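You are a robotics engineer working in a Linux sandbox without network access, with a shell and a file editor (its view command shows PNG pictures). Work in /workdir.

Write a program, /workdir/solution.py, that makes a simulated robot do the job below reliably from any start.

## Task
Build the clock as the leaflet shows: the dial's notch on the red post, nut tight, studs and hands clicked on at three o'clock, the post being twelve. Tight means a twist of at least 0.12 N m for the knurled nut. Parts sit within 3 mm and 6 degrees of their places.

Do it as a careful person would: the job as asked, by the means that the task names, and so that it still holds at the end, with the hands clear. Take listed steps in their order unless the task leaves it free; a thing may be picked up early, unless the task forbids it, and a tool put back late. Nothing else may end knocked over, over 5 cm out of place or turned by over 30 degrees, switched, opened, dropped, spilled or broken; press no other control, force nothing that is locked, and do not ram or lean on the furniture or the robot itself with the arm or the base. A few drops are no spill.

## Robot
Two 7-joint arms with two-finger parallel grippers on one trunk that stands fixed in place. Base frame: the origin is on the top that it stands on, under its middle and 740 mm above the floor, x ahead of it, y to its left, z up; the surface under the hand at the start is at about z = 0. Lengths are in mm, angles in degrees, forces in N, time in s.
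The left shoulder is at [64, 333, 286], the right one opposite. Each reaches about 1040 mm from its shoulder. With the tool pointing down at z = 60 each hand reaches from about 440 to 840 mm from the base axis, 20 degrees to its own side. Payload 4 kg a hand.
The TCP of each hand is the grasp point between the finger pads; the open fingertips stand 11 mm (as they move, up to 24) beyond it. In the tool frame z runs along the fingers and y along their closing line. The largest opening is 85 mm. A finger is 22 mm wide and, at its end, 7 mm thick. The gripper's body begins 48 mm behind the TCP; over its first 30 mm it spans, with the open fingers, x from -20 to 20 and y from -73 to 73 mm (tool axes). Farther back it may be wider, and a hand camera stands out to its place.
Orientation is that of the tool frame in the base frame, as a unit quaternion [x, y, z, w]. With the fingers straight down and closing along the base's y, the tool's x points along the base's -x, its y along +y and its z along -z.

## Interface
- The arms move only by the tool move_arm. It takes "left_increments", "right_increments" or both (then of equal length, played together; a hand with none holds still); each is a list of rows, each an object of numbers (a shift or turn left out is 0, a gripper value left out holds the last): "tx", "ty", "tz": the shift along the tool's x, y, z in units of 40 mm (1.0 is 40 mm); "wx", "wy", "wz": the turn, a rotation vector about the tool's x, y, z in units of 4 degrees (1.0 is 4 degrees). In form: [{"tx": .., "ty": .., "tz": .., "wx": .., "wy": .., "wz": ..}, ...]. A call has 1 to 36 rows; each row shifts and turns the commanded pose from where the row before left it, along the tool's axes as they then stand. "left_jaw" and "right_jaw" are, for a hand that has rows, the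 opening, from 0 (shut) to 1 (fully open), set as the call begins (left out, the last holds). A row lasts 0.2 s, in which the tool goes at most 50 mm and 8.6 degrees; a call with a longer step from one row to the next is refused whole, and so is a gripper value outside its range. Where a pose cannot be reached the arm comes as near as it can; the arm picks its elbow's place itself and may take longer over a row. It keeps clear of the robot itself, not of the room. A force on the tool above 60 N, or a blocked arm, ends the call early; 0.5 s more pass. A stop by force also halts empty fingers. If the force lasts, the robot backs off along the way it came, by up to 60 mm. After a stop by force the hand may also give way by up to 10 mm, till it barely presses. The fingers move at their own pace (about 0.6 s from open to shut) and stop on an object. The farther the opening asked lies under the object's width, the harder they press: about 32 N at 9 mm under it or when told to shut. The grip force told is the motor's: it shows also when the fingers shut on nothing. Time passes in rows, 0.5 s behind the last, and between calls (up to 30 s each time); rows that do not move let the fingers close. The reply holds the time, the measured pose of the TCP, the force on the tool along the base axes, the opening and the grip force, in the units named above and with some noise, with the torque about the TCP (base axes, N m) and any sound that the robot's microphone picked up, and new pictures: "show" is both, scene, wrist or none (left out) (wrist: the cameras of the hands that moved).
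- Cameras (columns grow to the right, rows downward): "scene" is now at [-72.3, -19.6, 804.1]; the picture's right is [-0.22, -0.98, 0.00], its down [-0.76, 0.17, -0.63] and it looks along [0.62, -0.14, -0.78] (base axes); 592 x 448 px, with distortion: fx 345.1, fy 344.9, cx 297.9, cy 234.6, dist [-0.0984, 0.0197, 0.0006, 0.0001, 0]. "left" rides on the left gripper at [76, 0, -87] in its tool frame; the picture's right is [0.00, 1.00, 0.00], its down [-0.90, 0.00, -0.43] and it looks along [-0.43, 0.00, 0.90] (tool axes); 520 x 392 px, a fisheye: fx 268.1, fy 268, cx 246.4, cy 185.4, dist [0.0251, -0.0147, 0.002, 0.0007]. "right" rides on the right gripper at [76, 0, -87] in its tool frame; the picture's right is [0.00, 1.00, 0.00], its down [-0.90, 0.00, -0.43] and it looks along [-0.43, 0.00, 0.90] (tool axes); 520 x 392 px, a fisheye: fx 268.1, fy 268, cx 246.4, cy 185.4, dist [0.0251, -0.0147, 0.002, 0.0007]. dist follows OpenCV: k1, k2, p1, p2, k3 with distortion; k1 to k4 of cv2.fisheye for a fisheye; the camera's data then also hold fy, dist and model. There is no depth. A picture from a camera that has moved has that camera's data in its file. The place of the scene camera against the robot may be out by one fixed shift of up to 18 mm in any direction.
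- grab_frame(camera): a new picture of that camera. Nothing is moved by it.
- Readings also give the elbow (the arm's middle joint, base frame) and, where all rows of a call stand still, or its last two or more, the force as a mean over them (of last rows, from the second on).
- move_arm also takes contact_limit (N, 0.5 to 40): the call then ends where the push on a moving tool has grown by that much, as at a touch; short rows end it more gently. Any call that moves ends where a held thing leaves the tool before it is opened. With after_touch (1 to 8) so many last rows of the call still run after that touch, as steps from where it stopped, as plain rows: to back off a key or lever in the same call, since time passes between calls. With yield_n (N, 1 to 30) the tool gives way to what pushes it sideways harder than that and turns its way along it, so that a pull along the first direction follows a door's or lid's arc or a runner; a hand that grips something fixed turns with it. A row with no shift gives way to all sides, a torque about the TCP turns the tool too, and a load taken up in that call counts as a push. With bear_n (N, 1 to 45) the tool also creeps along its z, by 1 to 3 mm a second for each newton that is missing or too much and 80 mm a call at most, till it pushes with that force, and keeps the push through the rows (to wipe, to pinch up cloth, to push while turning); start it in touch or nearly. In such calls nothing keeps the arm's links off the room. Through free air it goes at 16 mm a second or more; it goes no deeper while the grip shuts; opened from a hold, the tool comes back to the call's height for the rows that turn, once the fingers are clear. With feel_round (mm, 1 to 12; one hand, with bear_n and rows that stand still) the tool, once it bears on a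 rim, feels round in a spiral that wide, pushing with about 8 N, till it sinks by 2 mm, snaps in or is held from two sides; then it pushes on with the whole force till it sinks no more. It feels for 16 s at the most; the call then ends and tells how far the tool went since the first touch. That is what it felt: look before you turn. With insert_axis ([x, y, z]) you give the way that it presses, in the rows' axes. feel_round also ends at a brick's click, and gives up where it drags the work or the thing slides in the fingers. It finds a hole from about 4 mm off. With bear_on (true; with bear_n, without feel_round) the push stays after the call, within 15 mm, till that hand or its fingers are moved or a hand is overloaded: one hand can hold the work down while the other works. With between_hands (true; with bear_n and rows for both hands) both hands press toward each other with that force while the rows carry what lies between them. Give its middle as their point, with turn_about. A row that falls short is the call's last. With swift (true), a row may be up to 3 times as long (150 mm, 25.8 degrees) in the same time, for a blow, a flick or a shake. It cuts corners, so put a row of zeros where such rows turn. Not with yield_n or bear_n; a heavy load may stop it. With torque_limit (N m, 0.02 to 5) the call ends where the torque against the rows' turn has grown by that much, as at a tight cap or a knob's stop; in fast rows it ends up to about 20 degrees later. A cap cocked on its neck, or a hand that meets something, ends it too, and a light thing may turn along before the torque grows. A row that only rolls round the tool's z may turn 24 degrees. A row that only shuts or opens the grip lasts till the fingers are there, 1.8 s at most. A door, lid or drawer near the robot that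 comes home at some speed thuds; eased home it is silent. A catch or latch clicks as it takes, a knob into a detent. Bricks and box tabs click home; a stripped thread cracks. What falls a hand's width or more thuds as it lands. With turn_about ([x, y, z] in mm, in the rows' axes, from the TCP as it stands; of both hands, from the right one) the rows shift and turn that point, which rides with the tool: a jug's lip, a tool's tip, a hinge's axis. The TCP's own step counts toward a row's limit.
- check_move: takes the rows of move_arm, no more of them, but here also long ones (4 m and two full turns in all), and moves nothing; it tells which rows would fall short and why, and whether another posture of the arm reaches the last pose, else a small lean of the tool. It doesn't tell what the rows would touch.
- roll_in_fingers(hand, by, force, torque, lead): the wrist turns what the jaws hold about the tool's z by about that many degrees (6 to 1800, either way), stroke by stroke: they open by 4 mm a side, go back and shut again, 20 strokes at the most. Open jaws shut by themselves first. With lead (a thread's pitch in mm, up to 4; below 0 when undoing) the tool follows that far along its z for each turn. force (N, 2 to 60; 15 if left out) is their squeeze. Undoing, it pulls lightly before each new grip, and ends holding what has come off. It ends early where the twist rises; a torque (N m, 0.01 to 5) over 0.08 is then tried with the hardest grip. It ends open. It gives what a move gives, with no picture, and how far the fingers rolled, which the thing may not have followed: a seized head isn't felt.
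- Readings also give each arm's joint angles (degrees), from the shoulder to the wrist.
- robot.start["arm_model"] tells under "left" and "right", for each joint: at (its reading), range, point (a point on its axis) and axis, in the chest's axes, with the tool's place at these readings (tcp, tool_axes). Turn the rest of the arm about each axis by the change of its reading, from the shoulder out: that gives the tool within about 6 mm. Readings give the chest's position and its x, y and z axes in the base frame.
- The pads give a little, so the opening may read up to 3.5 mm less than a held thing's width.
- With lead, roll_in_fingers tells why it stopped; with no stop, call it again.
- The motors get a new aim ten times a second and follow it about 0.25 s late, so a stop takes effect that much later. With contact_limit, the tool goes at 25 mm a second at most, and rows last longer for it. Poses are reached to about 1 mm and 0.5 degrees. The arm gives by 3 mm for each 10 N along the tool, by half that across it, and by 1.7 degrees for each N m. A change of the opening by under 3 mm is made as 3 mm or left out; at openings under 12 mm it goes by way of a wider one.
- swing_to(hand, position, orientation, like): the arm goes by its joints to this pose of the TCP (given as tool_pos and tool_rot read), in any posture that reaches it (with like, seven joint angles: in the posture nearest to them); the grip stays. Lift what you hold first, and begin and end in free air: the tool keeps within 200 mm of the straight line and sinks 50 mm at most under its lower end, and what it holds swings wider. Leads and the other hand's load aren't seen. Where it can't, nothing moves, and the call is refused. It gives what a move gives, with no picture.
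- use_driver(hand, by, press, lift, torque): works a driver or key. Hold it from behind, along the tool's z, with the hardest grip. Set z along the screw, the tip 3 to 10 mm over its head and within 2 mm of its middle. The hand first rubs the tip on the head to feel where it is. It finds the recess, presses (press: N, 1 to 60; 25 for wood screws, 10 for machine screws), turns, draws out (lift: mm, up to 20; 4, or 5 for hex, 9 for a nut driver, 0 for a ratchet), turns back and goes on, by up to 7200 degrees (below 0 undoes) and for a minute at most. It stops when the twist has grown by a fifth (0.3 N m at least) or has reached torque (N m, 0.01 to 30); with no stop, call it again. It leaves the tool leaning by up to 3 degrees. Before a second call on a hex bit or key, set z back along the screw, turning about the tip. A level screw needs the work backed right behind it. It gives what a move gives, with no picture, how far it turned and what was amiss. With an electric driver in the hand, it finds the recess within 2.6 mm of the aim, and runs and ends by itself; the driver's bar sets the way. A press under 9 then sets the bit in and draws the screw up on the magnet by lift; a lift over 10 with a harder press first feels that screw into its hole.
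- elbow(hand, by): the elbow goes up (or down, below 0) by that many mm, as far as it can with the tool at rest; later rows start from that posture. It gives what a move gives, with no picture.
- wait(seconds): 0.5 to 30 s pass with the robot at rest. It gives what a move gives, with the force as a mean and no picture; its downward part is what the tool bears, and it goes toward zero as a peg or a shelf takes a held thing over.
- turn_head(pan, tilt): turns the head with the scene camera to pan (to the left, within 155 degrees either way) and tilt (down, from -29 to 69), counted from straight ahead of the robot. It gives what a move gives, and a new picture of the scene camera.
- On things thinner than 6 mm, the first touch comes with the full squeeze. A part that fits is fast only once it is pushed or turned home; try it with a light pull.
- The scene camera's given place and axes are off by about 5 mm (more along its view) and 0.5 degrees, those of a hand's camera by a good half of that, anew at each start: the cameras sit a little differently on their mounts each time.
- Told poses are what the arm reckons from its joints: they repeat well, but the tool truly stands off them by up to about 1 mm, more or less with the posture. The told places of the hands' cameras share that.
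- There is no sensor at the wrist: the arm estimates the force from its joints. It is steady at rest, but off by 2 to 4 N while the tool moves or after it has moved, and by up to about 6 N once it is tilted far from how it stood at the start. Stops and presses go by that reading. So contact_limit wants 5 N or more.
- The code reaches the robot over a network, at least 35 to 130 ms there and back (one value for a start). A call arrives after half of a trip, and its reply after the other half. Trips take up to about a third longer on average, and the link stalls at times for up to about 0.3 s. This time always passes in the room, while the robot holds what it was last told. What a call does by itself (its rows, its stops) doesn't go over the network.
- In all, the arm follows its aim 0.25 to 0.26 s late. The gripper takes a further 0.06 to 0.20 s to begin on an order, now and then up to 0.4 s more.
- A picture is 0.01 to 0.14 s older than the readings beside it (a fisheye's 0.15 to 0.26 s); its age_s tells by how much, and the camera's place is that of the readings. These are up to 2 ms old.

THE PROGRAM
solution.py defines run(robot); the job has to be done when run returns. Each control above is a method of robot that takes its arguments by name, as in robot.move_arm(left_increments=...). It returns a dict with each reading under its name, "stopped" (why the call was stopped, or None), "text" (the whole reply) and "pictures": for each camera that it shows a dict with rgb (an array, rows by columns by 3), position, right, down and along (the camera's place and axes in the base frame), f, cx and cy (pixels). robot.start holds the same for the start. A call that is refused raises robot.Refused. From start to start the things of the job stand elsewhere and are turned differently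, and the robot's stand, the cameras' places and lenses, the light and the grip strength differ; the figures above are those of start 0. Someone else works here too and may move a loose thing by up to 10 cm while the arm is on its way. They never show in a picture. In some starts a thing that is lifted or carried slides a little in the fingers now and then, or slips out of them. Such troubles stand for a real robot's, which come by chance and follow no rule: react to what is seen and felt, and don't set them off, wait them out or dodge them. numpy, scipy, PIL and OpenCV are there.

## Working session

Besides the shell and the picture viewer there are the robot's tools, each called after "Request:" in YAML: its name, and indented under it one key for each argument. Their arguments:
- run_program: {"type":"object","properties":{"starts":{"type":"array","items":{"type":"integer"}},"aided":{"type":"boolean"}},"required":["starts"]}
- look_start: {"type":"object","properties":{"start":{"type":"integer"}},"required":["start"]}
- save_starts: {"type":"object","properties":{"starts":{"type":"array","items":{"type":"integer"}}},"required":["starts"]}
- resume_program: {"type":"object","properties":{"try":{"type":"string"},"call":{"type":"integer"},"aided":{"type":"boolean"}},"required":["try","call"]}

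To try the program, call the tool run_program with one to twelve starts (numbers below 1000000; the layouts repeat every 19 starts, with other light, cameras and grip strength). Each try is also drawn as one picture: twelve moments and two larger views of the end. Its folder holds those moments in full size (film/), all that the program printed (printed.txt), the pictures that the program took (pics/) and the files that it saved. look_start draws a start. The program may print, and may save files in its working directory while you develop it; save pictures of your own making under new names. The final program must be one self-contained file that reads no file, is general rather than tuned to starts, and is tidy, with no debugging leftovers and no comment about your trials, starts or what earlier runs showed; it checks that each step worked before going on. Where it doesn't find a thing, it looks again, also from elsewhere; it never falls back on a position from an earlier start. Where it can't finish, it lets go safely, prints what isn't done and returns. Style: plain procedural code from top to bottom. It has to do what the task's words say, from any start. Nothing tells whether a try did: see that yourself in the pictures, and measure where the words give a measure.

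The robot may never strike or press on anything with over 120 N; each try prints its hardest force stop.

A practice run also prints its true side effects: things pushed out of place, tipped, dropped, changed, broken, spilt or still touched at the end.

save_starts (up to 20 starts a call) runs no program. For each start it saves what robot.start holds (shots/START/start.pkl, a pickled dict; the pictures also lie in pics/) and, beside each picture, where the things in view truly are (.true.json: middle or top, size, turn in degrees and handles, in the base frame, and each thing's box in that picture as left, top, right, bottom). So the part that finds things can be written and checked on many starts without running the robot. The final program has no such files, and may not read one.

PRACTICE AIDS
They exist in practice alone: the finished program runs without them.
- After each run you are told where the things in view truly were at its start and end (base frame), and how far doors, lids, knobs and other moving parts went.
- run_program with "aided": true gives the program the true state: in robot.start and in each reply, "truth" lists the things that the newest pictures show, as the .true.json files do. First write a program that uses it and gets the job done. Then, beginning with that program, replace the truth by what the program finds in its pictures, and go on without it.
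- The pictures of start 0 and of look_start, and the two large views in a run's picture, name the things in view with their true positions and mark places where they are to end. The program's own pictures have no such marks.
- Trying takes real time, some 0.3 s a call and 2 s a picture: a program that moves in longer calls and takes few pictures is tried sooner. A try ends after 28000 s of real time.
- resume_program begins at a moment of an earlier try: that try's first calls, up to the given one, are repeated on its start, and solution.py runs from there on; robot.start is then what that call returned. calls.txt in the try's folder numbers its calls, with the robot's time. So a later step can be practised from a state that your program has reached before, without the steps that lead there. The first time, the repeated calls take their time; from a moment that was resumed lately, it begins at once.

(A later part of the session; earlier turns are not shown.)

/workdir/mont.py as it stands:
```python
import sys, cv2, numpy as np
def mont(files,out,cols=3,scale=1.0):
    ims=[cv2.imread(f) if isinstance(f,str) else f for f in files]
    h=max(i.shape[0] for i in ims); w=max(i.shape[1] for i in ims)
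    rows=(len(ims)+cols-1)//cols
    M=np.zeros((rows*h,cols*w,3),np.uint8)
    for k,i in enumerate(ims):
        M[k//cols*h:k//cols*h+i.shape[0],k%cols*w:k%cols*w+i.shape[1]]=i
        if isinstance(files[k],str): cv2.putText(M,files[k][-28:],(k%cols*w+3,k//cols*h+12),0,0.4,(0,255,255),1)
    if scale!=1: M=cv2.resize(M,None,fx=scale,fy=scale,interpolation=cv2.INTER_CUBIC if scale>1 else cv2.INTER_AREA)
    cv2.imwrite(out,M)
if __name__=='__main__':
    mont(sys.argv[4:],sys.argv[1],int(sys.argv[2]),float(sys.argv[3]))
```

```bash
cd /workdir; ls runs; grep -v None runs/004*/printed.txt; awk '{print}' runs/004*/printed.txt | cut -c1-110 | tail -22
```

```text
002_start0
003_start0
004_start0
go right [ 441.  -178.6  200. ] -> [ 441.2 -178.4  199.9] angerr 0.00 F [-0.2, -0.1, 0.1] gap 85.1 None t 77.5
go right [ 441.  -178.6  200. ] -> [ 441.3 -178.8  199.6] angerr 0.25 F [-0.1, -1.6, 1.0] gap 85.1 None t 80.6
go right [ 441.3 -178.8  200. ] -> [ 441.7 -179.   200.4] angerr 0.19 F [-0.3, -1.5, 1.0] gap 85.1 None t 81.4
go right [ 441.3 -178.8  200. ] -> [ 441.4 -178.4  199.7] angerr 0.25 F [-0.2, -0.6, 0.0] gap 85.1 None t 84.5
go right [ 441.4 -178.4  200. ] -> [ 441.4 -178.7  201.1] angerr 0.15 F [0.1, -0.3, -0.1] gap 85.1 None t 85.3
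go right [ 441.4 -178.4  200. ] -> [ 441.6 -178.5  200.3] angerr 0.52 F [0.1, 0.4, 0.5] gap 85.1 None t 87.6
go right [ 640 -400  200] -> [ 640.8 -398.4  198.8] angerr 0.20 F [0.6, 0.0, -0.5] gap 85.1 None t 90.5
go right [ 705.  -462.5  137.9] -> [ 704.6 -463.1  137.9] angerr 0.44 F [-0.3, -2.6, 0.8] gap 85.1 None t 91.9
go right [ 744. -485.   90.] -> [ 740.2 -482.7   94.3] angerr 2.93 F [0.5, 0.5, 0.7] gap 85.1 None t 93.5
go right [ 740.2 -482.7  200. ] -> [ 740.6 -482.3  124. ] angerr 0.58 F [0.2, 0.8, 0.0] gap 85.1 None t 95.4
go right [ 740.2 -482.7  200. ] -> [ 739.6 -483.9  200.2] angerr 0.53 F [0.3, 0.3, 1.2] gap 85.1 None t 96.8
go right [ 523 -193  200] -> [ 523.4 -192.2  199.2] angerr 0.34 F [0.0, 0.7, 0.8] gap 85.1 None t 99.6
go right [ 523. -193.   45.] -> [ 522.6 -192.4   45.1] angerr 0.26 F [-0.2, 0.0, 0.3] gap 85.1 None t 101.7
go right [ 523. -193.   45.] -> [ 523.2 -193.4   45. ] angerr 0.26 F [0.1, 0.5, 0.3] gap 25.5 None t 103.1
go right [ 523. -193.   55.] -> [ 522.6 -193.1   55.7] angerr 0.26 F [0.3, -0.4, -0.2] gap 0.0 None t 104.5
go right [ 522.6 -193.1  200. ] -> [ 522.8 -193.2  198.7] angerr 0.00 F [0.2, -0.2, 0.0] gap 0.0 None t 106.7
go right [ 522.6 -193.1  200. ] -> [ 522.4 -193.1  199.8] angerr 0.36 F [0.2, -0.4, 0.0] gap 0.0 None t 107.5
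go left [500  60 200] -> [499.4  60.4 199.5] angerr 0.20 F [-1.6, -0.5, 0.6] gap 85.1 None t 110.9
go right [ 450 -450  380] -> [ 449.9 -450.   379.9] angerr 0.26 F [0.8, 1.0, 0.2] gap 0.0 None t 113.2
go left [ 560 -160  130] -> [ 559.7 -160.3  129.4] angerr 0.26 F [2.2, -1.5, 1.3] gap 85.1 None t 115.9
go left [ 660 -260  130] -> [ 659.9 -259.4  129.5] angerr 0.25 F [1.3, -2.3, 2.1] gap 85.1 None t 117.4
go left [ 740 -300   90] -> [ 740.5 -300.8   90.3] angerr 0.38 F [3.2, -1.6, 0.6] gap 85.1 None t 118.8
```

```bash
cd /workdir/runs/004_start0; python3 - <<'E'
import cv2,sys
sys.path.insert(0,'/workdir')
from mont import mont
def crop(n,x0=110,x1=390,y0=80,y1=270): return cv2.imread(n+'.png')[y0:y1,x0:x1]
mont([crop(n) for n in['j135_1','j225_1','mm225','s225','h225','l0','l1','l2','d0']],'/workdir/v/b.png',3,2.3)
E
```

```text
(no output)
```

View /workdir/v/b.png

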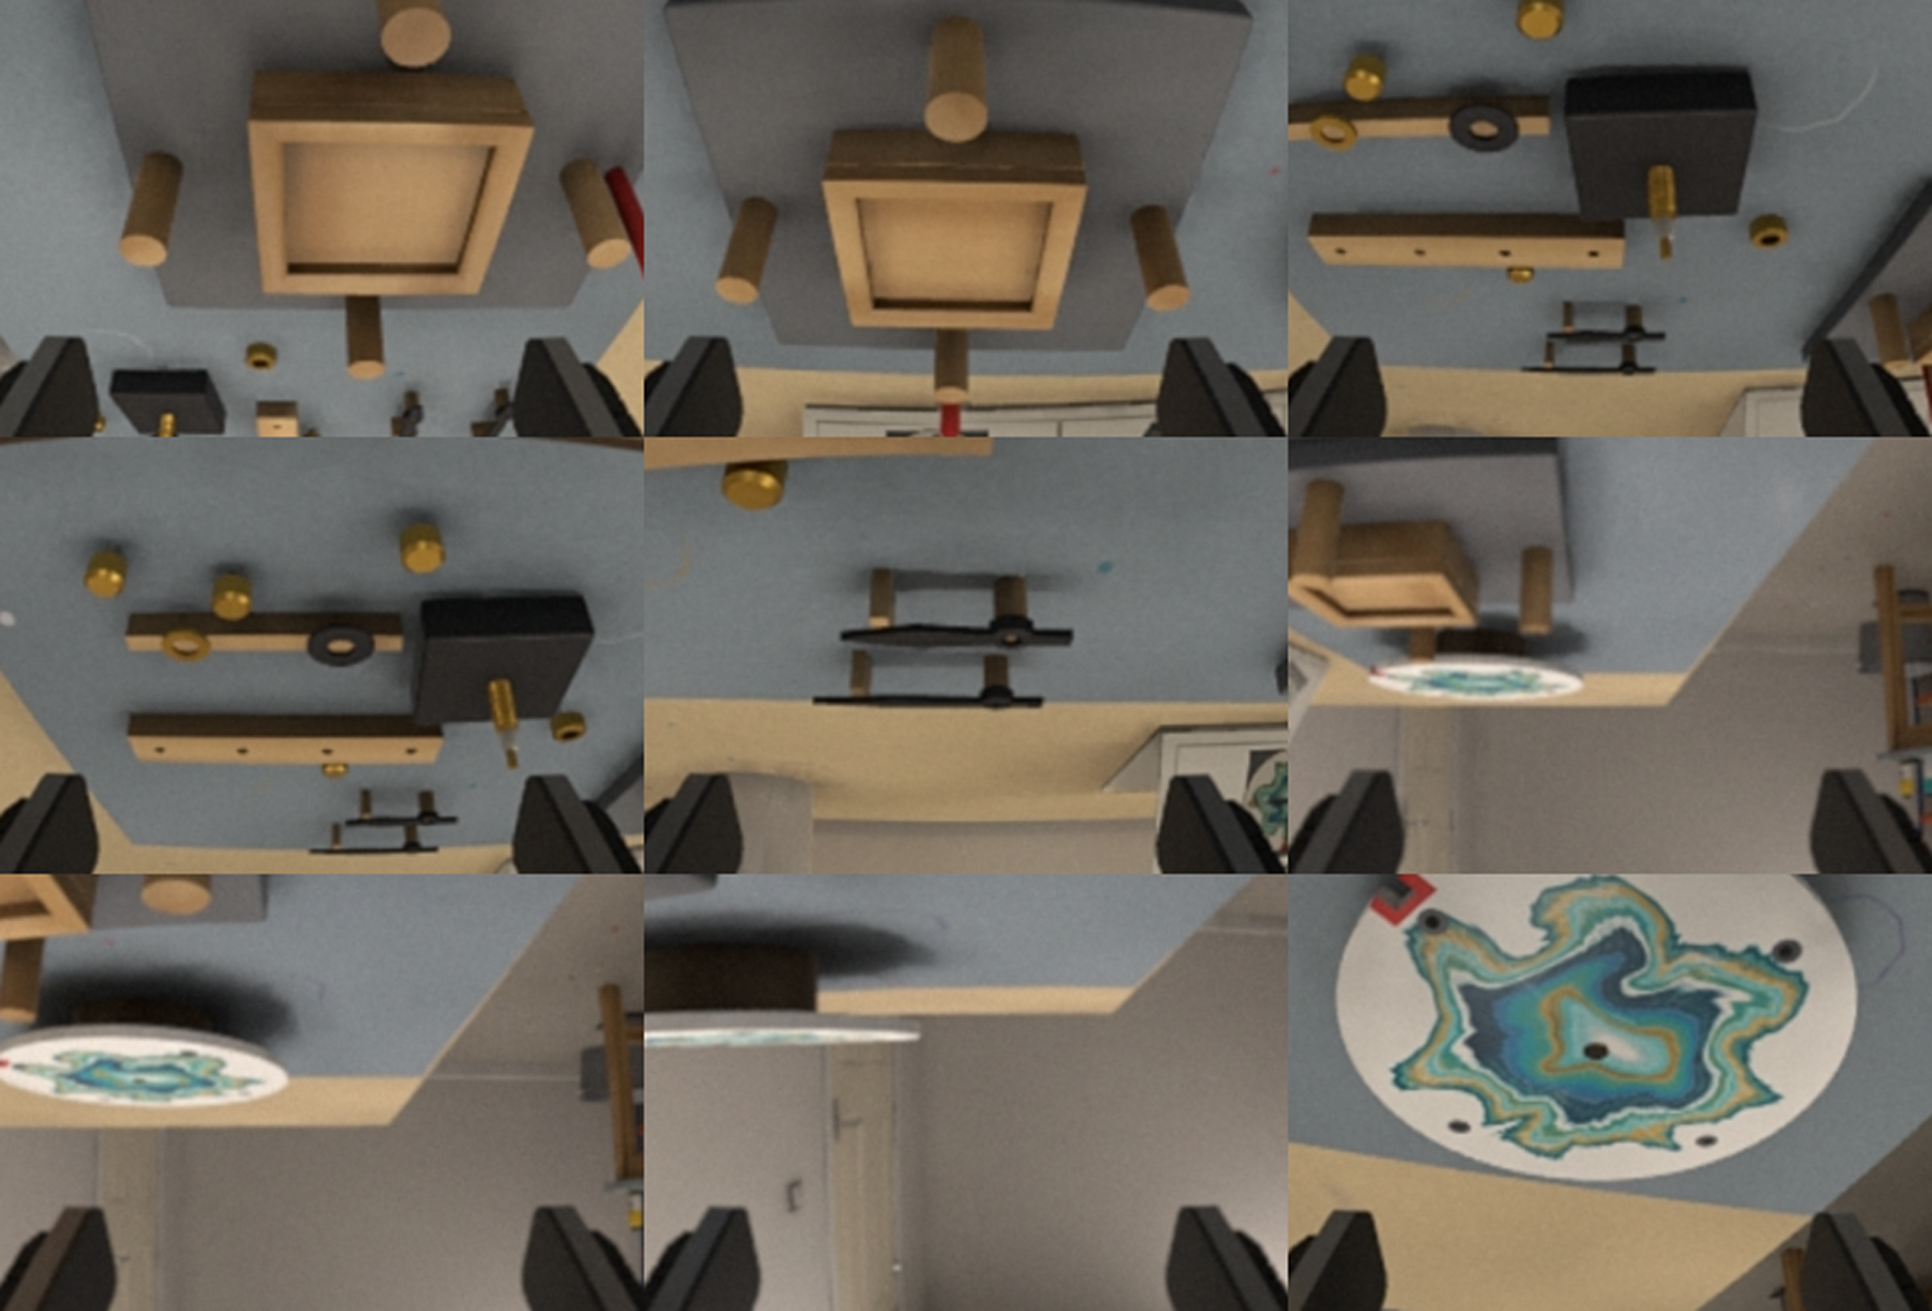

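```bash
cd /workdir; cat > geo.py <<'E'
import numpy as np, cv2, pickle
from scipy.spatial.transform import Rotation as Rot
from scipy.optimize import least_squares
from scipy.ndimage import map_coordinates
def load(f):
    d=pickle.load(open(f,'rb')); d['name']=f
    d['img']=cv2.GaussianBlur(d['rgb'].astype(np.float32),(0,0),0.6)
    d['C']=np.array([d['right'],d['down'],d['along']]).T
    u,s,vt=np.linalg.svd(d['C']); d['C']=u@vt
    return d
def campose(v,cal):
    return v['position']+v['C']@cal[:3], v['C']@Rot.from_rotvec(np.radians(cal[3:6])).as_matrix()
def proj(v,P,cal=np.zeros(6)):
    o,C=campose(v,cal); Q=(np.asarray(P,float)-o)@C
    r=np.hypot(Q[...,0],Q[...,1]); th=np.arctan2(r,Q[...,2]); k=v['dist']; t2=th*th
    s=th*(1+t2*(k[0]+t2*(k[1]+t2*(k[2]+t2*k[3]))))/np.maximum(r,1e-9)
    return np.stack([v['f']*s*Q[...,0]+v['cx'],v['fy']*s*Q[...,1]+v['cy']],-1)
def ray(v,uv,cal=np.zeros(6)):
    o,C=campose(v,cal); uv=np.asarray(uv,float)
    a=(uv[...,0]-v['cx'])/v['f']; b=(uv[...,1]-v['cy'])/v['fy']; td=np.hypot(a,b); th=td.copy(); k=v['dist']
    for _ in range(8):
        t2=th*th; th=td/(1+t2*(k[0]+t2*(k[1]+t2*(k[2]+t2*k[3]))))
    s=np.sin(th)/np.maximum(td,1e-9)
    return o,np.stack([a*s,b*s,np.cos(th)],-1)@C.T
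def hit(v,uv,z,cal=np.zeros(6)):
    o,d=ray(v,uv,cal); return o+d*((z-o[2])/d[...,2])[...,None]
def circle(c,r,n=40):
    a=np.linspace(0,2*np.pi,n,endpoint=False)
    return np.c_[c[0]+r*np.cos(a),c[1]+r*np.sin(a),np.full(n,c[2])],np.c_[-np.sin(a),np.cos(a),0*a]
def seg(a,b,n=12,m=0.08):
    a=np.array(a,float);b=np.array(b,float); t=np.linspace(m,1-m,n)[:,None]
    return a+(b-a)*t,np.tile((b-a)/np.linalg.norm(b-a),(n,1))
def cat(L): return np.vstack([l[0] for l in L]),np.vstack([l[1] for l in L])
def square(hx,hy,z,n=12,c=(0,0)):
    q=[(hx,-hy),(hx,hy),(-hx,hy),(-hx,-hy)]
    q=[(a+c[0],b+c[1],z) for a,b in q]
    return cat([seg(q[i],q[(i+1)%4],n) for i in range(4)])
def place(m,x,y,yaw):
    R=Rot.from_euler('z',yaw,degrees=True).as_matrix()
    return m[0]@R.T+[x,y,0],m[1]@R.T
def search(v,m,cal,w,thr=4):
    uv=proj(v,m[0],cal); t=proj(v,m[0]+0.1*m[1],cal)-uv; t/=np.linalg.norm(t,axis=1)[:,None]; n=np.c_[t[:,1],-t[:,0]]
    s=np.arange(-w-.5,w+.51,0.25); X=uv[:,None]+n[:,None]*s[None,:,None]
    pr=np.stack([map_coordinates(v['img'][...,c],[X[...,1],X[...,0]],order=1,mode='nearest') for c in range(3)],-1)
    g=np.linalg.norm(pr[:,4:]-pr[:,:-4],axis=2); s=s[2:-2]
    i=g.argmax(1); ok=(i>0)&(i<len(s)-1); i=np.clip(i,1,len(s)-2); k=np.arange(len(i))
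    a,b,c=g[k,i-1],g[k,i],g[k,i+1]; off=s[i]+0.25*0.5*(a-c)/np.minimum(a-2*b+c,-1e-6)
    ok&=(b>thr)&(uv[:,0]>3)&(uv[:,0]<516)&(uv[:,1]>3)&(uv[:,1]<v.get('ymax',222))
    return uv+n*off[:,None],n,ok
def bundle(items,x0,widths=(5,3,2,1.5),prior=None):
    x=np.array(x0,float)
    for w in widths:
        obs=[search(v,f(x),x[:6],w) for v,f in items]
        def res(x):
            r=[((proj(v,f(x)[0],x[:6])-o[0])*o[1]).sum(1)[o[2]] for (v,f),o in zip(items,obs)]
            r.append((x-x0)*0.02)
            return np.concatenate(r)
        s=least_squares(res,x,loss='cauchy',f_scale=0.4); x=s.x
    print('n',len(s.fun),'med',np.median(np.abs(s.fun)))
    return x
def draw(v,ms,cal,sc=3,box=(110,60,400,270)):
    im=cv2.resize(v['rgb'][:,:,::-1].copy(),None,fx=sc,fy=sc,interpolation=cv2.INTER_CUBIC)
    for m in ms:
        for u in (proj(v,m[0],cal)+.5)*sc-.5: cv2.circle(im,(int(round(u[0])),int(round(u[1]))),1,(0,255,0),-1)
    return im[box[1]*sc:box[3]*sc,box[0]*sc:box[2]*sc]
E
cat > m1.py <<'E'
from geo import *
from mont import mont
V=[load('runs/004_start0/j%d_%d.pkl'%(a,b)) for a in (45,135,225) for b in (0,1)]+[load('runs/003_start0/jig%d.pkl'%i) for i in (0,1)]
v=V[0]
# rough triangulation help
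def jig(x):
    cx,cy,yaw,rp,zp,pr,ho,zo,hi,zb,bx,by0,by1,rr,zr,rt=x[6:22]
    L=[circle((rp*np.cos(a),rp*np.sin(a),zp),pr,24) for a in np.arange(4)*np.pi/2]
    L+= [square(ho,ho,zo),square(hi,hi,zo),square(bx,(by0+by1)/2,zb,c=(0,(by1-by0)/2)),circle((0,rr,zr),rt,12)]
    return place(cat(L),cx,cy,yaw)
x0=np.r_[np.zeros(6),587.3,-323.8,134,68,50,7,37,40,29,16,82,82,94,81,69,2]
ims=[draw(v,[jig(x0)],x0[:6],2,(60,20,440,300)) for v in V[:4]]
mont(ims,'v/a.png',2)
E
python3 m1.py
```

```text
(no output)
```

View /workdir/v/a.png

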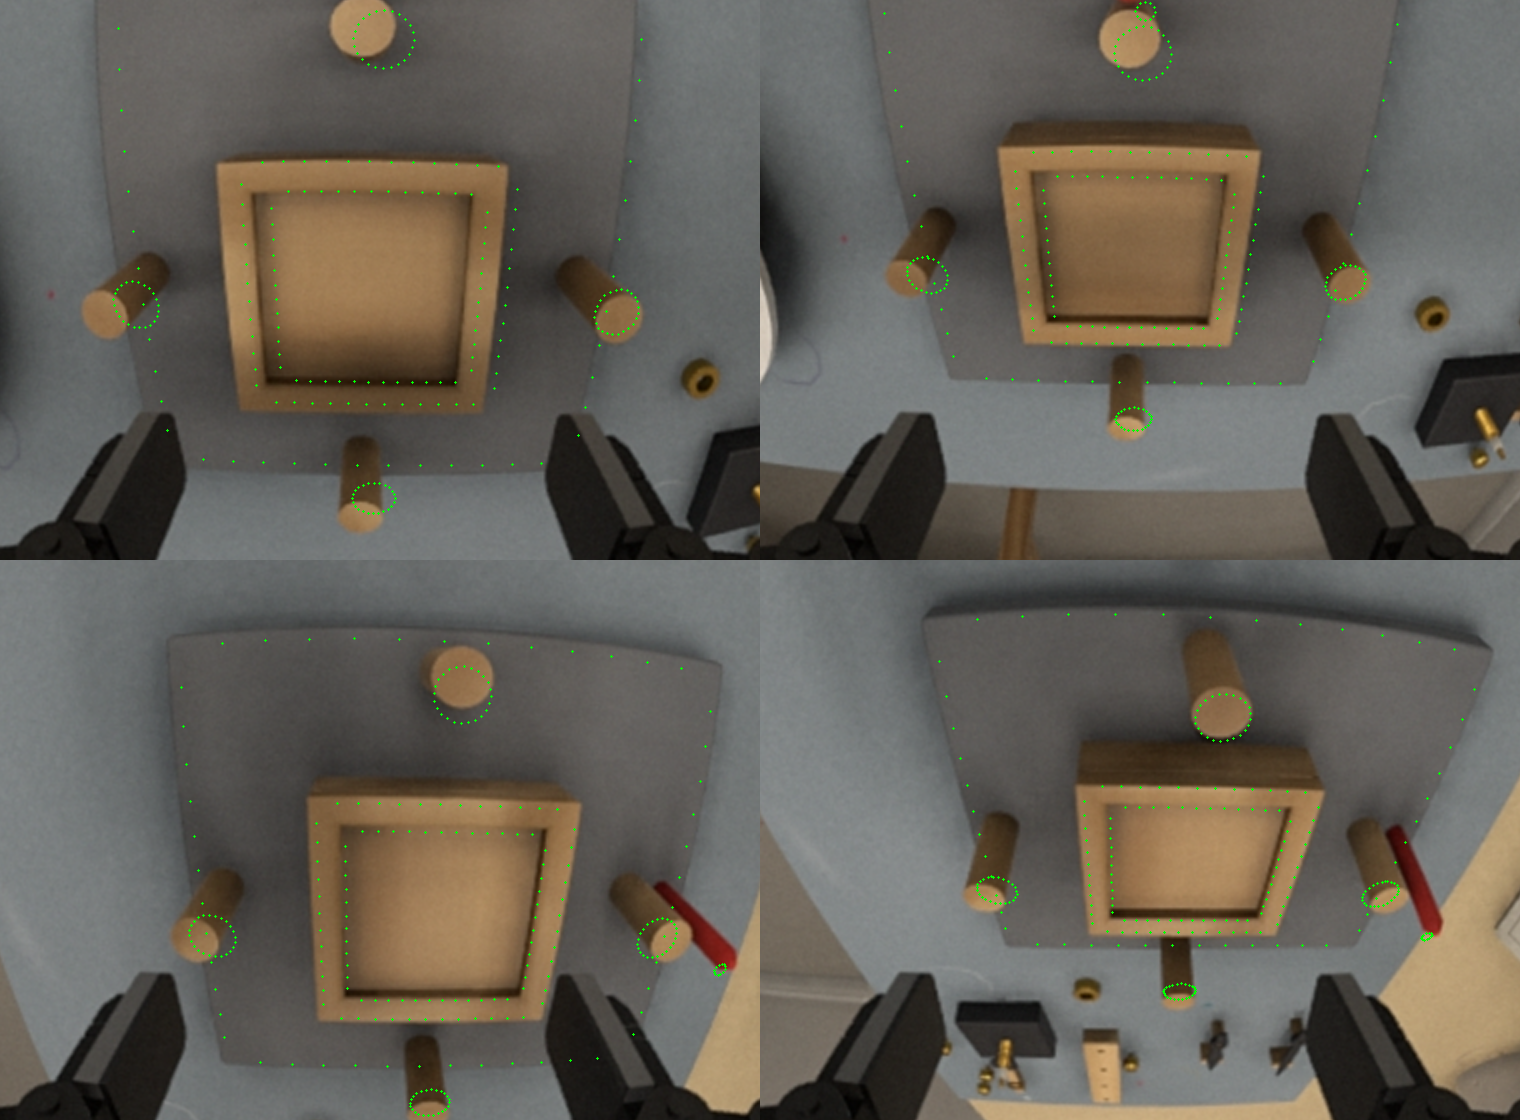

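```bash
cd /workdir; cat >> m1.py <<'E'
pts=[[(363,27),(104,314),(360,517),(619,319),(218,164),(240,410),(483,411),(507,166)],
[(1129,39),(905,278),(1126,428),(1346,285),(999,149),(1026,344),(1230,346),(1260,151)],
[(462,676),(194,940),(427,1104),(668,939),(308,796),(319,1019),(542,1021),(580,803)],
[(1221,715),(986,897),(1178,999),(1387,898),(1077,786),(1092,934),(1276,935),(1323,791)]]
offs=[(0,0),(760,0),(0,560),(760,560)]
U=[(np.array(p)-o)/2+(60,20)-.25 for p,o in zip(pts,offs)]
def P(x):
    rp,zp,ho,zo=x[9:13]
    a=np.arange(4)*np.pi/2
    Q=np.r_[np.c_[rp*np.cos(a),rp*np.sin(a),0*a+zp],np.c_[ho*2**.5*np.cos(a+np.pi/4),ho*2**.5*np.sin(a+np.pi/4),0*a+zo]]
    return place((Q,Q),*x[6:9])[0]
y0=np.r_[np.zeros(6),587.3,-323.8,134,68,50,37,40]
idx=[np.linalg.norm(proj(v,P(y0))[None]-u[:,None],axis=2).argmin(1) for v,u in zip(V,U)]
y=least_squares(lambda y:np.concatenate([(proj(v,P(y)[i],y[:6])-u).ravel() for v,u,i in zip(V,U,idx)]),y0)
print(y.x.round(2),np.abs(y.fun).max()); y=y.x
x0[:9]=y[:9]; x0[9:11]=y[9:11]; x0[12:14]=y[11:13]; x0[14]=29.5
x=bundle([(v,jig) for v in V],x0)
print(dict(zip('t t t r r r cx cy yaw rp zp pr ho zo hi zb bx by0 by1 rr zr rt'.split()[6:],x[6:].round(2))),x[:6].round(2))
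ims=[draw(v,[jig(x)],x[:6],2,(60,20,440,300)) for v in V[2:6]]
mont(ims,'v/a.png',2)
np.save('cal0.npy',x[:6])
for v in V:
    print(v['name'],bundle([(v,lambda z:jig(np.r_[x[:6],z[6:9],x[9:]]))],x[:9],(2,1.5))[6:9] if 0 else '',end=' ')
    m=jig(x); o=search(v,m,x[:6],2)
    r=least_squares(lambda d:((proj(v,m[0]+d,x[:6])-o[0])*o[1]).sum(1)[o[2]],np.zeros(3),loss='cauchy',f_scale=.4)
    print(r.x.round(2),np.median(np.abs(r.fun)).round(3))
E
python3 m1.py
```

```text
[ 8.6000e-01 -1.7200e+00  9.6200e+00 -7.3000e-01  2.3000e-01 -7.9000e-01
  5.8941e+02 -3.2515e+02  1.3509e+02  6.6420e+01  5.3870e+01  3.5440e+01
  4.3000e+01] 4.241435297319981
n 1108 med 0.29455793426854665
{'cx': np.float64(587.84), 'cy': np.float64(-324.68), 'yaw': np.float64(133.87), 'rp': np.float64(68.13), 'zp': np.float64(55.52), 'pr': np.float64(6.91), 'ho': np.float64(36.78), 'zo': np.float64(42.05), 'hi': np.float64(28.34), 'zb': np.float64(15.6), 'bx': np.float64(83.22), 'by0': np.float64(82.91), 'by1': np.float64(91.52), 'rr': np.float64(81.72), 'zr': np.float64(70.85), 'rt': np.float64(3.63)} [ 3.15  0.32  5.96 -0.36 -0.43  0.17]
runs/004_start0/j45_0.pkl  [0.22 0.11 0.61] 0.661
runs/004_start0/j45_1.pkl  [-0.14 -0.11 -0.17] 0.272
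runs/004_start0/j135_0.pkl  [-0.08 -0.   -0.32] 0.239
runs/004_start0/j135_1.pkl  [-0.01  0.11 -0.04] 0.248
runs/004_start0/j225_0.pkl  [ 0.28 -0.05 -0.07] 0.265
runs/004_start0/j225_1.pkl  [-0.14 -0.01  0.  ] 0.205
runs/003_start0/jig0.pkl  [-0.32 -0.03  0.85] 0.208
runs/003_start0/jig1.pkl  [ 0.29 -0.09  0.56] 0.377
```

View /workdir/v/a.png

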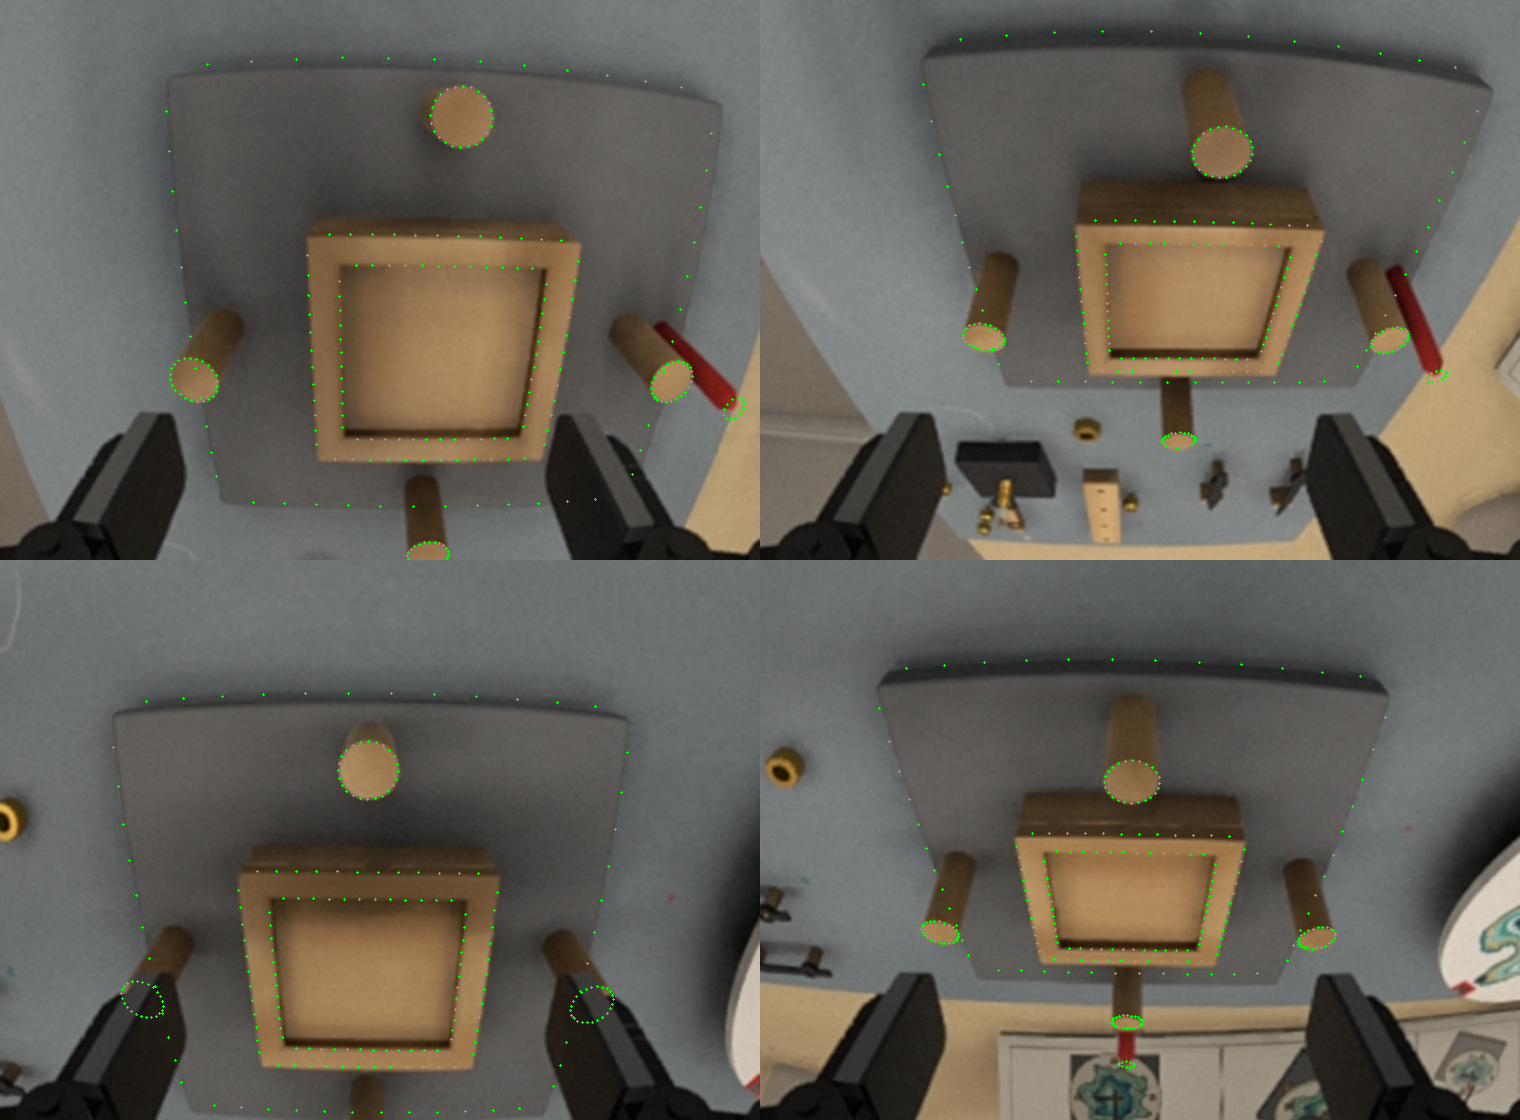

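```bash
cd /workdir; cat > m2.py <<'E'
from geo import *
from mont import mont
V=[load('runs/004_start0/j%d_%d.pkl'%(a,b)) for a in (45,135,225) for b in (0,1)]+[load('runs/003_start0/jig%d.pkl'%i) for i in (0,1)]
def jig(x):
    cx,cy,yaw,rp,zp,pr,ho,zo,hi,zb=x[6:16]
    L=[circle((rp*np.cos(a),rp*np.sin(a),zp),pr,24) for a in np.arange(4)*np.pi/2]
    L+= [square(ho,ho,zo),square(hi,hi,zo),square(82,88,zb,c=(0,6))]
    return place(cat(L),cx,cy,yaw)
x=np.r_[2,0,5,-.3,-.3,0,587.8,-324.7,133.9,68,55.5,7,36.5,45,28.5,16]
x=bundle([(v,jig) for v in V],x,(5,5,4,3,3,2,2,2,1.5,1.5))
print(x.round(2))
np.save('cal0.npy',x[:6])
for v in V:
    m=jig(x); o=search(v,m,x[:6],2)
    r=least_squares(lambda d:((proj(v,m[0]+d,x[:6])-o[0])*o[1]).sum(1)[o[2]],np.zeros(3),loss='cauchy',f_scale=.4)
    print(v['name'],r.x.round(2),np.median(np.abs(r.fun)).round(3))
E
python3 m2.py
```

```text
n 1112 med 0.31392495501966244
[ 3.1500e+00 -2.3000e-01  3.4300e+00 -3.1000e-01 -4.2000e-01  2.8000e-01
  5.8759e+02 -3.2490e+02  1.3380e+02  6.9480e+01  5.4670e+01  7.0400e+00
  3.7420e+01  4.1160e+01  2.8790e+01  1.9400e+01]
runs/004_start0/j45_0.pkl [ 1.01 -0.14 -0.35] 0.566
runs/004_start0/j45_1.pkl [-0.14 -0.17 -0.25] 0.272
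runs/004_start0/j135_0.pkl [ 0.   -0.1   0.11] 0.321
runs/004_start0/j135_1.pkl [-0.06  0.14 -0.05] 0.265
runs/004_start0/j225_0.pkl [ 0.25 -0.01  0.17] 0.263
runs/004_start0/j225_1.pkl [-0.22 -0.08 -0.13] 0.239
runs/003_start0/jig0.pkl [-0.16  0.03  0.22] 0.286
runs/003_start0/jig1.pkl [ 0.46 -0.06  1.09] 0.28
```

```bash
cd /workdir; cat >> m2.py <<'E'
np.set_printoptions(linewidth=200,suppress=True)
for v in V:
    m=jig(x); o=search(v,m,x[:6],3)
    r=((proj(v,m[0],x[:6])-o[0])*o[1]).sum(1); r[~o[2]]=np.nan
    print(v['name'][-10:],np.nanmedian(r[:96].reshape(4,24),1).round(1),np.nanmedian(r[96:].reshape(12,12),1).round(1))
ims=[draw(v,[jig(x)],x[:6],4,(100,10,350,270)) for v in (V[0],V[3])]
mont(ims,'v/a.png',2)
E
python3 m2.py 2>/dev/null | tail -8
```

```text
/j45_0.pkl [ 0.1 -0.   0.6  nan] [-2.2  nan  2.8  nan -2.5 -2.   2.8  2.4 -2.4 -2.5  2.8  nan]
/j45_1.pkl [-0.3 -0.1 -0.2  nan] [-0.1 -0.7  0.2  0.7 -0.2  1.8 -0.  -0.8 -1.1  nan -0.1 -0.3]
j135_0.pkl [nan 0.  0.1 0. ] [ nan  0.7 -0.6 -0.1  nan  0.1  1.5  0.5  nan -0.1 -0.5  0.6]
j135_1.pkl [ nan  0.1 -0.  -0.1] [ 1.9  0.5 -2.2 -0.  -0.5 -0.3  0.2  0.9  0.1 -0.3 -0.1  0.1]
j225_0.pkl [nan nan nan 0.1] [-0.2  nan  0.7 -0.8 -0.2  nan  0.3  0.7 -1.   nan  0.2  0.1]
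j225_1.pkl [ 0. nan -0.  0.] [ 0.1  2.1 -0.  -1.9  0.1 -0.1 -0.2  0.2 -0.3  nan -0.1 -0. ]
0/jig0.pkl [-0.  0.  0. nan] [ 0.2 -0.5  0.1  0.5  0.3  1.3  0.  -0.3 -0.9 -1.2  0.4  nan]
0/jig1.pkl [-1.2  0.1 -2.3  nan] [-0.2 -2.8  1.9  nan -0.3 -0.4  1.5  nan -2.3 -0.5  2.2  nan]
```

View /workdir/v/a.png

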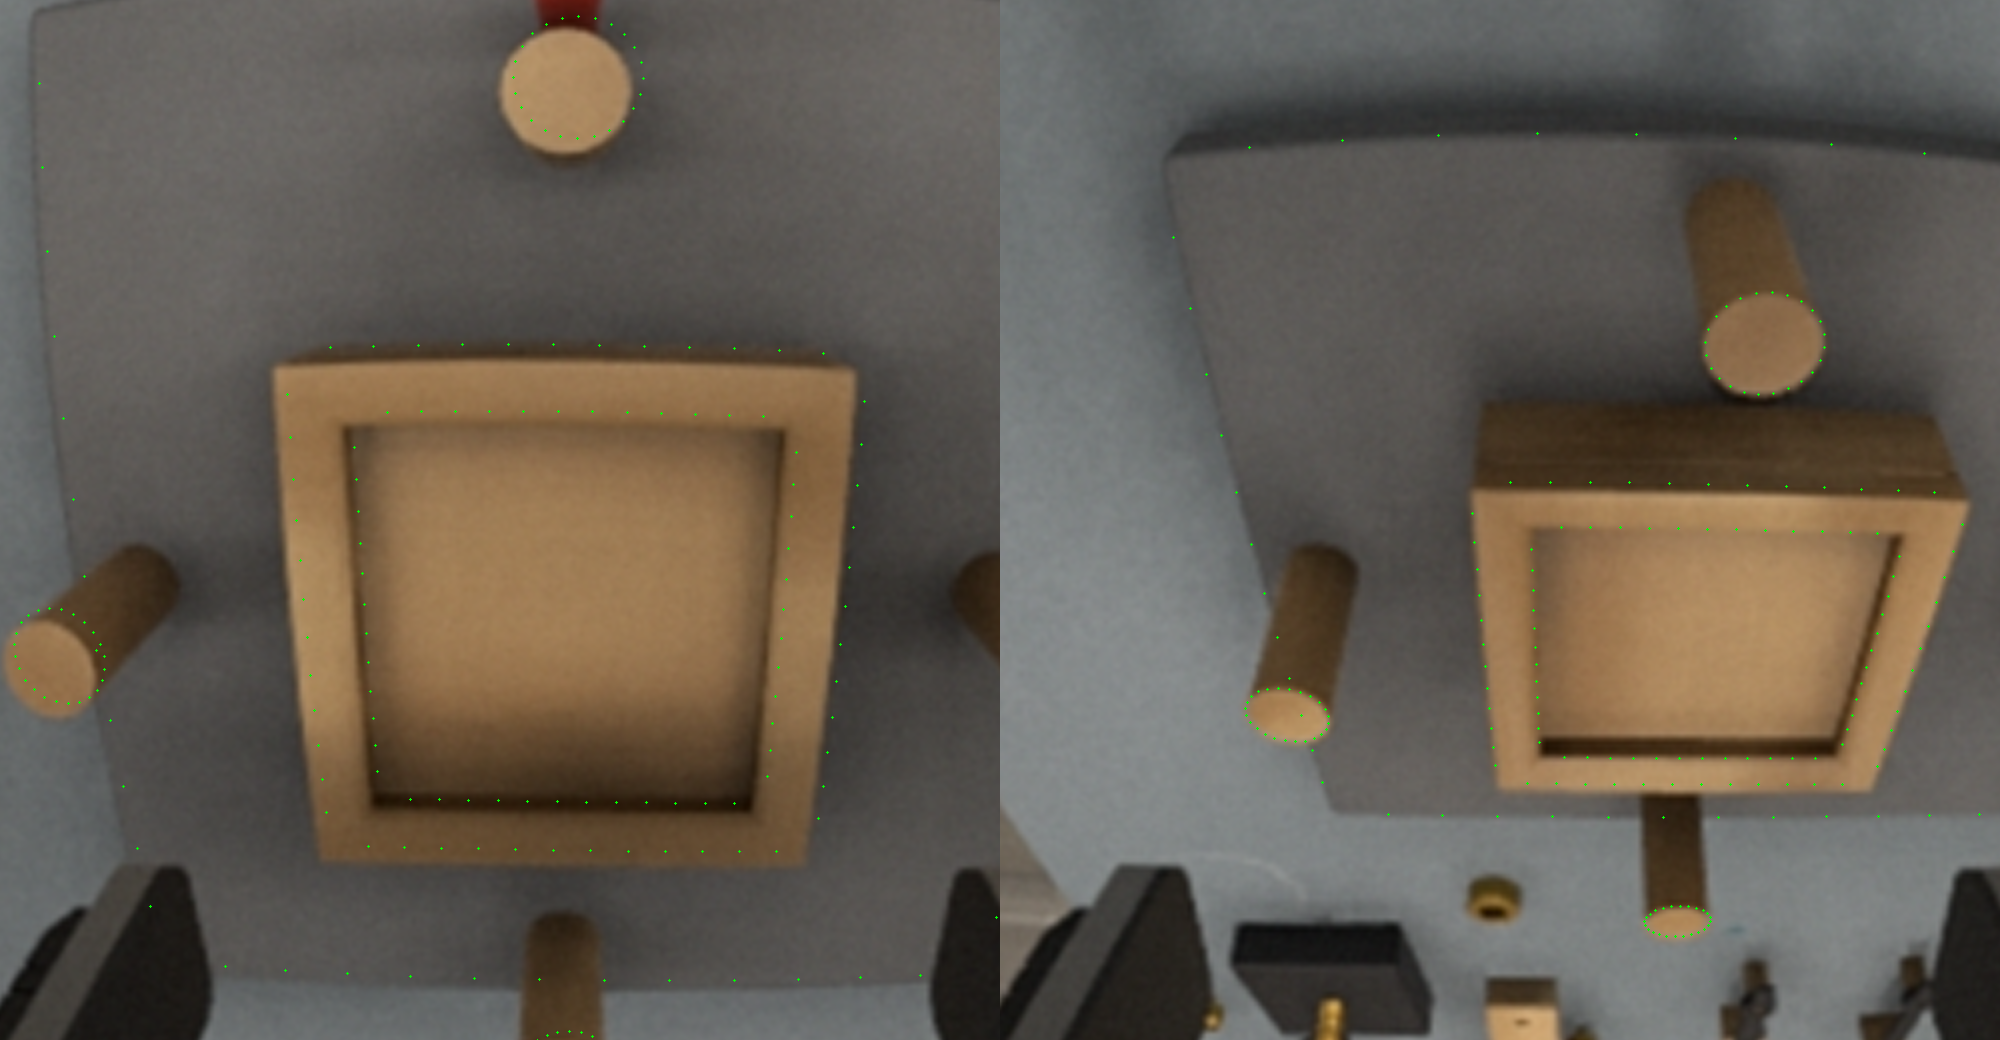

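```bash
cd /workdir; cat >> geo.py <<'E'
def bundle2(items,x0,widths=(6,5,4,3,2,1.5,1.5),sig=(0.5,0.1),free=None):
    """items: (view, f(x)); x[:6] is the mount; each view also has its own small pose error."""
    views=[]; 
    for v,f in items:
        if not any(v is u for u in views): views.append(v)
    vi=[[u is v for u in views].index(True) for v,f in items]
    n=len(x0); x=np.r_[x0,np.zeros(6*len(views))]; W=np.tile([1/sig[0]]*3+[1/sig[1]]*3,len(views))
    pw=np.full(n,0.02) if free is None else np.where(free,0.02,1000.)
    for w in widths:
        cal=lambda x,i:x[:6]+x[n+6*i:n+6*i+6]
        obs=[search(v,f(x[:n]),cal(x,i),w) for (v,f),i in zip(items,vi)]
        def raw(x):
            c={}
            for v,f in items:
                if f not in c: c[f]=f(x[:n])[0]
            return np.concatenate([((proj(v,c[f],cal(x,i))-o[0])*o[1]).sum(1)[o[2]] for (v,f),o,i in zip(items,obs,vi)])
        for it in range(3):
            r=raw(x); wt=1/np.sqrt(1+(r/(0.3*w))**2)
            J=np.array([(raw(x+1e-3*e)-r)/1e-3 for e in np.eye(len(x))]).T
            D=np.r_[pw,W]
            x=x-np.linalg.lstsq(np.r_[J*wt[:,None],np.diag(D)],np.r_[r*wt,D*(x-np.r_[x0,0*W])],rcond=None)[0]
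    print('n',len(r),'med',np.median(np.abs(r)).round(3))
    return x[:n],x[n:].reshape(-1,6)
np.set_printoptions(linewidth=200,suppress=True)
E
cat > m2.py <<'E'
from geo import *
from mont import mont
V=[load('runs/004_start0/j%d_%d.pkl'%(a,b)) for a in (45,135,225) for b in (0,1)]+[load('runs/003_start0/jig%d.pkl'%i) for i in (0,1)]
def jig(x):
    cx,cy,yaw,rp,zp,pr,ho,zo,hi,zb,bx,by0,by1=x[6:19]
    L=[circle((rp*np.cos(a),rp*np.sin(a),zp),pr,24) for a in np.arange(4)*np.pi/2]
    L+= [square(ho,ho,zo),square(hi,hi,zo),square(bx,(by0+by1)/2,zb,6,c=(0,(by1-by0)/2))]
    return place(cat(L),cx,cy,yaw)
x=np.r_[2,0,5,-.3,-.3,0,588.5,-324.7,134.5,68,54.5,7,36.,44,28.5,16,82,82,94]
x,e=bundle2([(v,jig) for v in V],x,(6,6,5,5,4,3,3,2,2,1.5,1.5))
print(x.round(2));print(e.round(2))
np.save('cal0.npy',x[:6])
for v,d in zip(V,e):
    m=jig(x); o=search(v,m,x[:6]+d,3)
    r=((proj(v,m[0],x[:6]+d)-o[0])*o[1]).sum(1); r[~o[2]]=np.nan
    print(v['name'][-10:],np.nanmedian(r[:96].reshape(4,24),1).round(1),np.nanmedian(r[96:192].reshape(8,12),1).round(1),np.nanmedian(r[192:].reshape(4,6),1).round(1))
E
python3 m2.py 2>/dev/null
```

```text
n 1129 med 0.217
[   1.61   -0.05    5.33   -0.23    0.11   -0.3   588.11 -324.95  134.57   68.59   54.88    6.97   37.16   41.13   28.58   20.18   81.05   81.17   92.24]
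[[ 0.98 -1.01 -0.41  0.09  0.12  0.07]
 [-0.19  0.46 -0.   -0.06 -0.   -0.04]
 [-0.15  0.17 -0.04 -0.01 -0.02 -0.02]
 [-0.09 -0.04 -0.21 -0.03 -0.03  0.04]
 [-0.08  0.19 -0.01 -0.01 -0.01  0.  ]
 [ 0.18  0.09 -0.27  0.01 -0.01 -0.02]
 [-0.56  0.31  0.42 -0.02 -0.07 -0.04]
 [-0.09 -0.18  0.52  0.02  0.02  0.  ]]
/j45_0.pkl [-0. -0.  0. nan] [ 0.2 -1.4  0.1  nan -0.2  0.6 -0.  -0.1] [-1.9  0.3  0.1  nan]
/j45_1.pkl [-0.2  0.  -0.1  nan] [-0.1 -2.   0.1  1.4  0.1  0.7  0.  -0. ] [ 0.   nan  0.  -0.3]
j135_0.pkl [ nan  0.1  0.1 -0. ] [ nan  0.3 -1.5 -0.2  nan -0.2  0.8  0.3] [ nan  0.8 -0.9  0.1]
j135_1.pkl [ nan  0.2  0.  -0.1] [ 2.   0.4 -2.6 -0.3 -0.4 -0.3 -0.2  0.7] [ 0.  -0.   0.2  0.1]
j225_0.pkl [nan nan nan -0.] [-0.3  nan  0.1 -1.5 -0.2  nan -0.2  0.3] [-2.1  nan -0.2 -0.4]
j225_1.pkl [-0. nan -0. -0.] [-0.1  2.1  0.1 -2.4 -0.1  0.1 -0.2 -0.2] [-0.6  nan -0.3  0.4]
0/jig0.pkl [0.1 0.  0.  nan] [-0.  -0.9  0.   0.6  0.   1.   0.  -0.2] [-0.8 -0.4 -0.6  nan]
0/jig1.pkl [-0.2  0.1 -0.1  nan] [ 0.  -2.1  0.4  nan -0.1  0.8  0.1  nan] [-2.2  0.3  0.3  nan]
```

```bash
cd /workdir; cat > m2.py <<'E'
from geo import *
from mont import mont
V=[load('runs/004_start0/j%d_%d.pkl'%(a,b)) for a in (45,135,225) for b in (0,1)]+[load('runs/003_start0/jig%d.pkl'%i) for i in (0,1)]
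def jig(x):
    cx,cy,yaw,rp,zp,pr,ho,zo,hi,zi=x[6:16]
    L=[circle((rp*np.cos(a),rp*np.sin(a),zp),pr,24) for a in np.arange(4)*np.pi/2]
    L+= [square(ho,ho,zo),square(hi,hi,zi)]
    return place(cat(L),cx,cy,yaw)
x=np.r_[1.6,0,5.3,-.23,.1,-.3,588.1,-324.9,134.5,68.5,54.9,7,36.,46,28.,46]
x,e=bundle2([(v,jig) for v in V],x,(4,4,3,3,2,2,1.5,1.5))
print(x.round(2));print(e.round(2))
np.save('cal0.npy',x[:6])
for v,d in zip(V,e):
    m=jig(x); o=search(v,m,x[:6]+d,3)
    r=((proj(v,m[0],x[:6]+d)-o[0])*o[1]).sum(1); r[~o[2]]=np.nan
    print(v['name'][-10:],np.nanmedian(r[:96].reshape(4,24),1).round(1),np.nanmedian(r[96:192].reshape(8,12),1).round(1))
E
python3 m2.py 2>/dev/null
```

```text
n 1114 med 0.191
[   1.88    0.34    5.06   -0.12    0.04   -0.15  588.04 -324.95  134.38   68.63   55.03    6.98   36.76   43.07   28.67   40.95]
[[ 0.96 -1.04 -0.4   0.11  0.12  0.07]
 [-0.22  0.45  0.04 -0.05 -0.01 -0.04]
 [-0.15  0.16 -0.01 -0.02 -0.01 -0.01]
 [-0.08 -0.01 -0.23 -0.01 -0.01  0.03]
 [-0.09  0.21 -0.04 -0.02 -0.01 -0.  ]
 [ 0.18  0.14 -0.36  0.02 -0.01 -0.03]
 [-0.55  0.36  0.51 -0.05 -0.08 -0.02]
 [-0.05 -0.27  0.48  0.03  0.01  0.  ]]
/j45_0.pkl [-0.1  0.   0.   nan] [-0.2 -0.1  0.   nan -0.2  0.3 -0.   0. ]
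/j45_1.pkl [-0.2  0.1 -0.1  nan] [-0.2 -0.   0.1 -0.   0.1  0.5 -0.   0.1]
j135_0.pkl [ nan  0.   0.1 -0.1] [ nan -0.2  0.1  0.   nan -0.1  0.3  0.1]
j135_1.pkl [ nan  0.1  0.1 -0. ] [ 0.2 -0.1  0.  -0.1 -0.2 -0.1 -0.5  0.4]
j225_0.pkl [nan nan nan  0.] [-0.2  nan  0.1  0.4 -0.2  nan -0.2 -0.2]
j225_1.pkl [-0. nan  0.  0.] [-0.2  0.3 -0.1  0.2 -0.1  0.1 -0.1 -0.5]
0/jig0.pkl [ 0.1 -0.   0.   nan] [ 0.1  0.   0.1 -0.  -0.   0.6  0.  -0. ]
0/jig1.pkl [-0.2  0.  -0.2  nan] [ 0.1 -0.1  0.2  nan -0.   0.4  0.2  nan]
```

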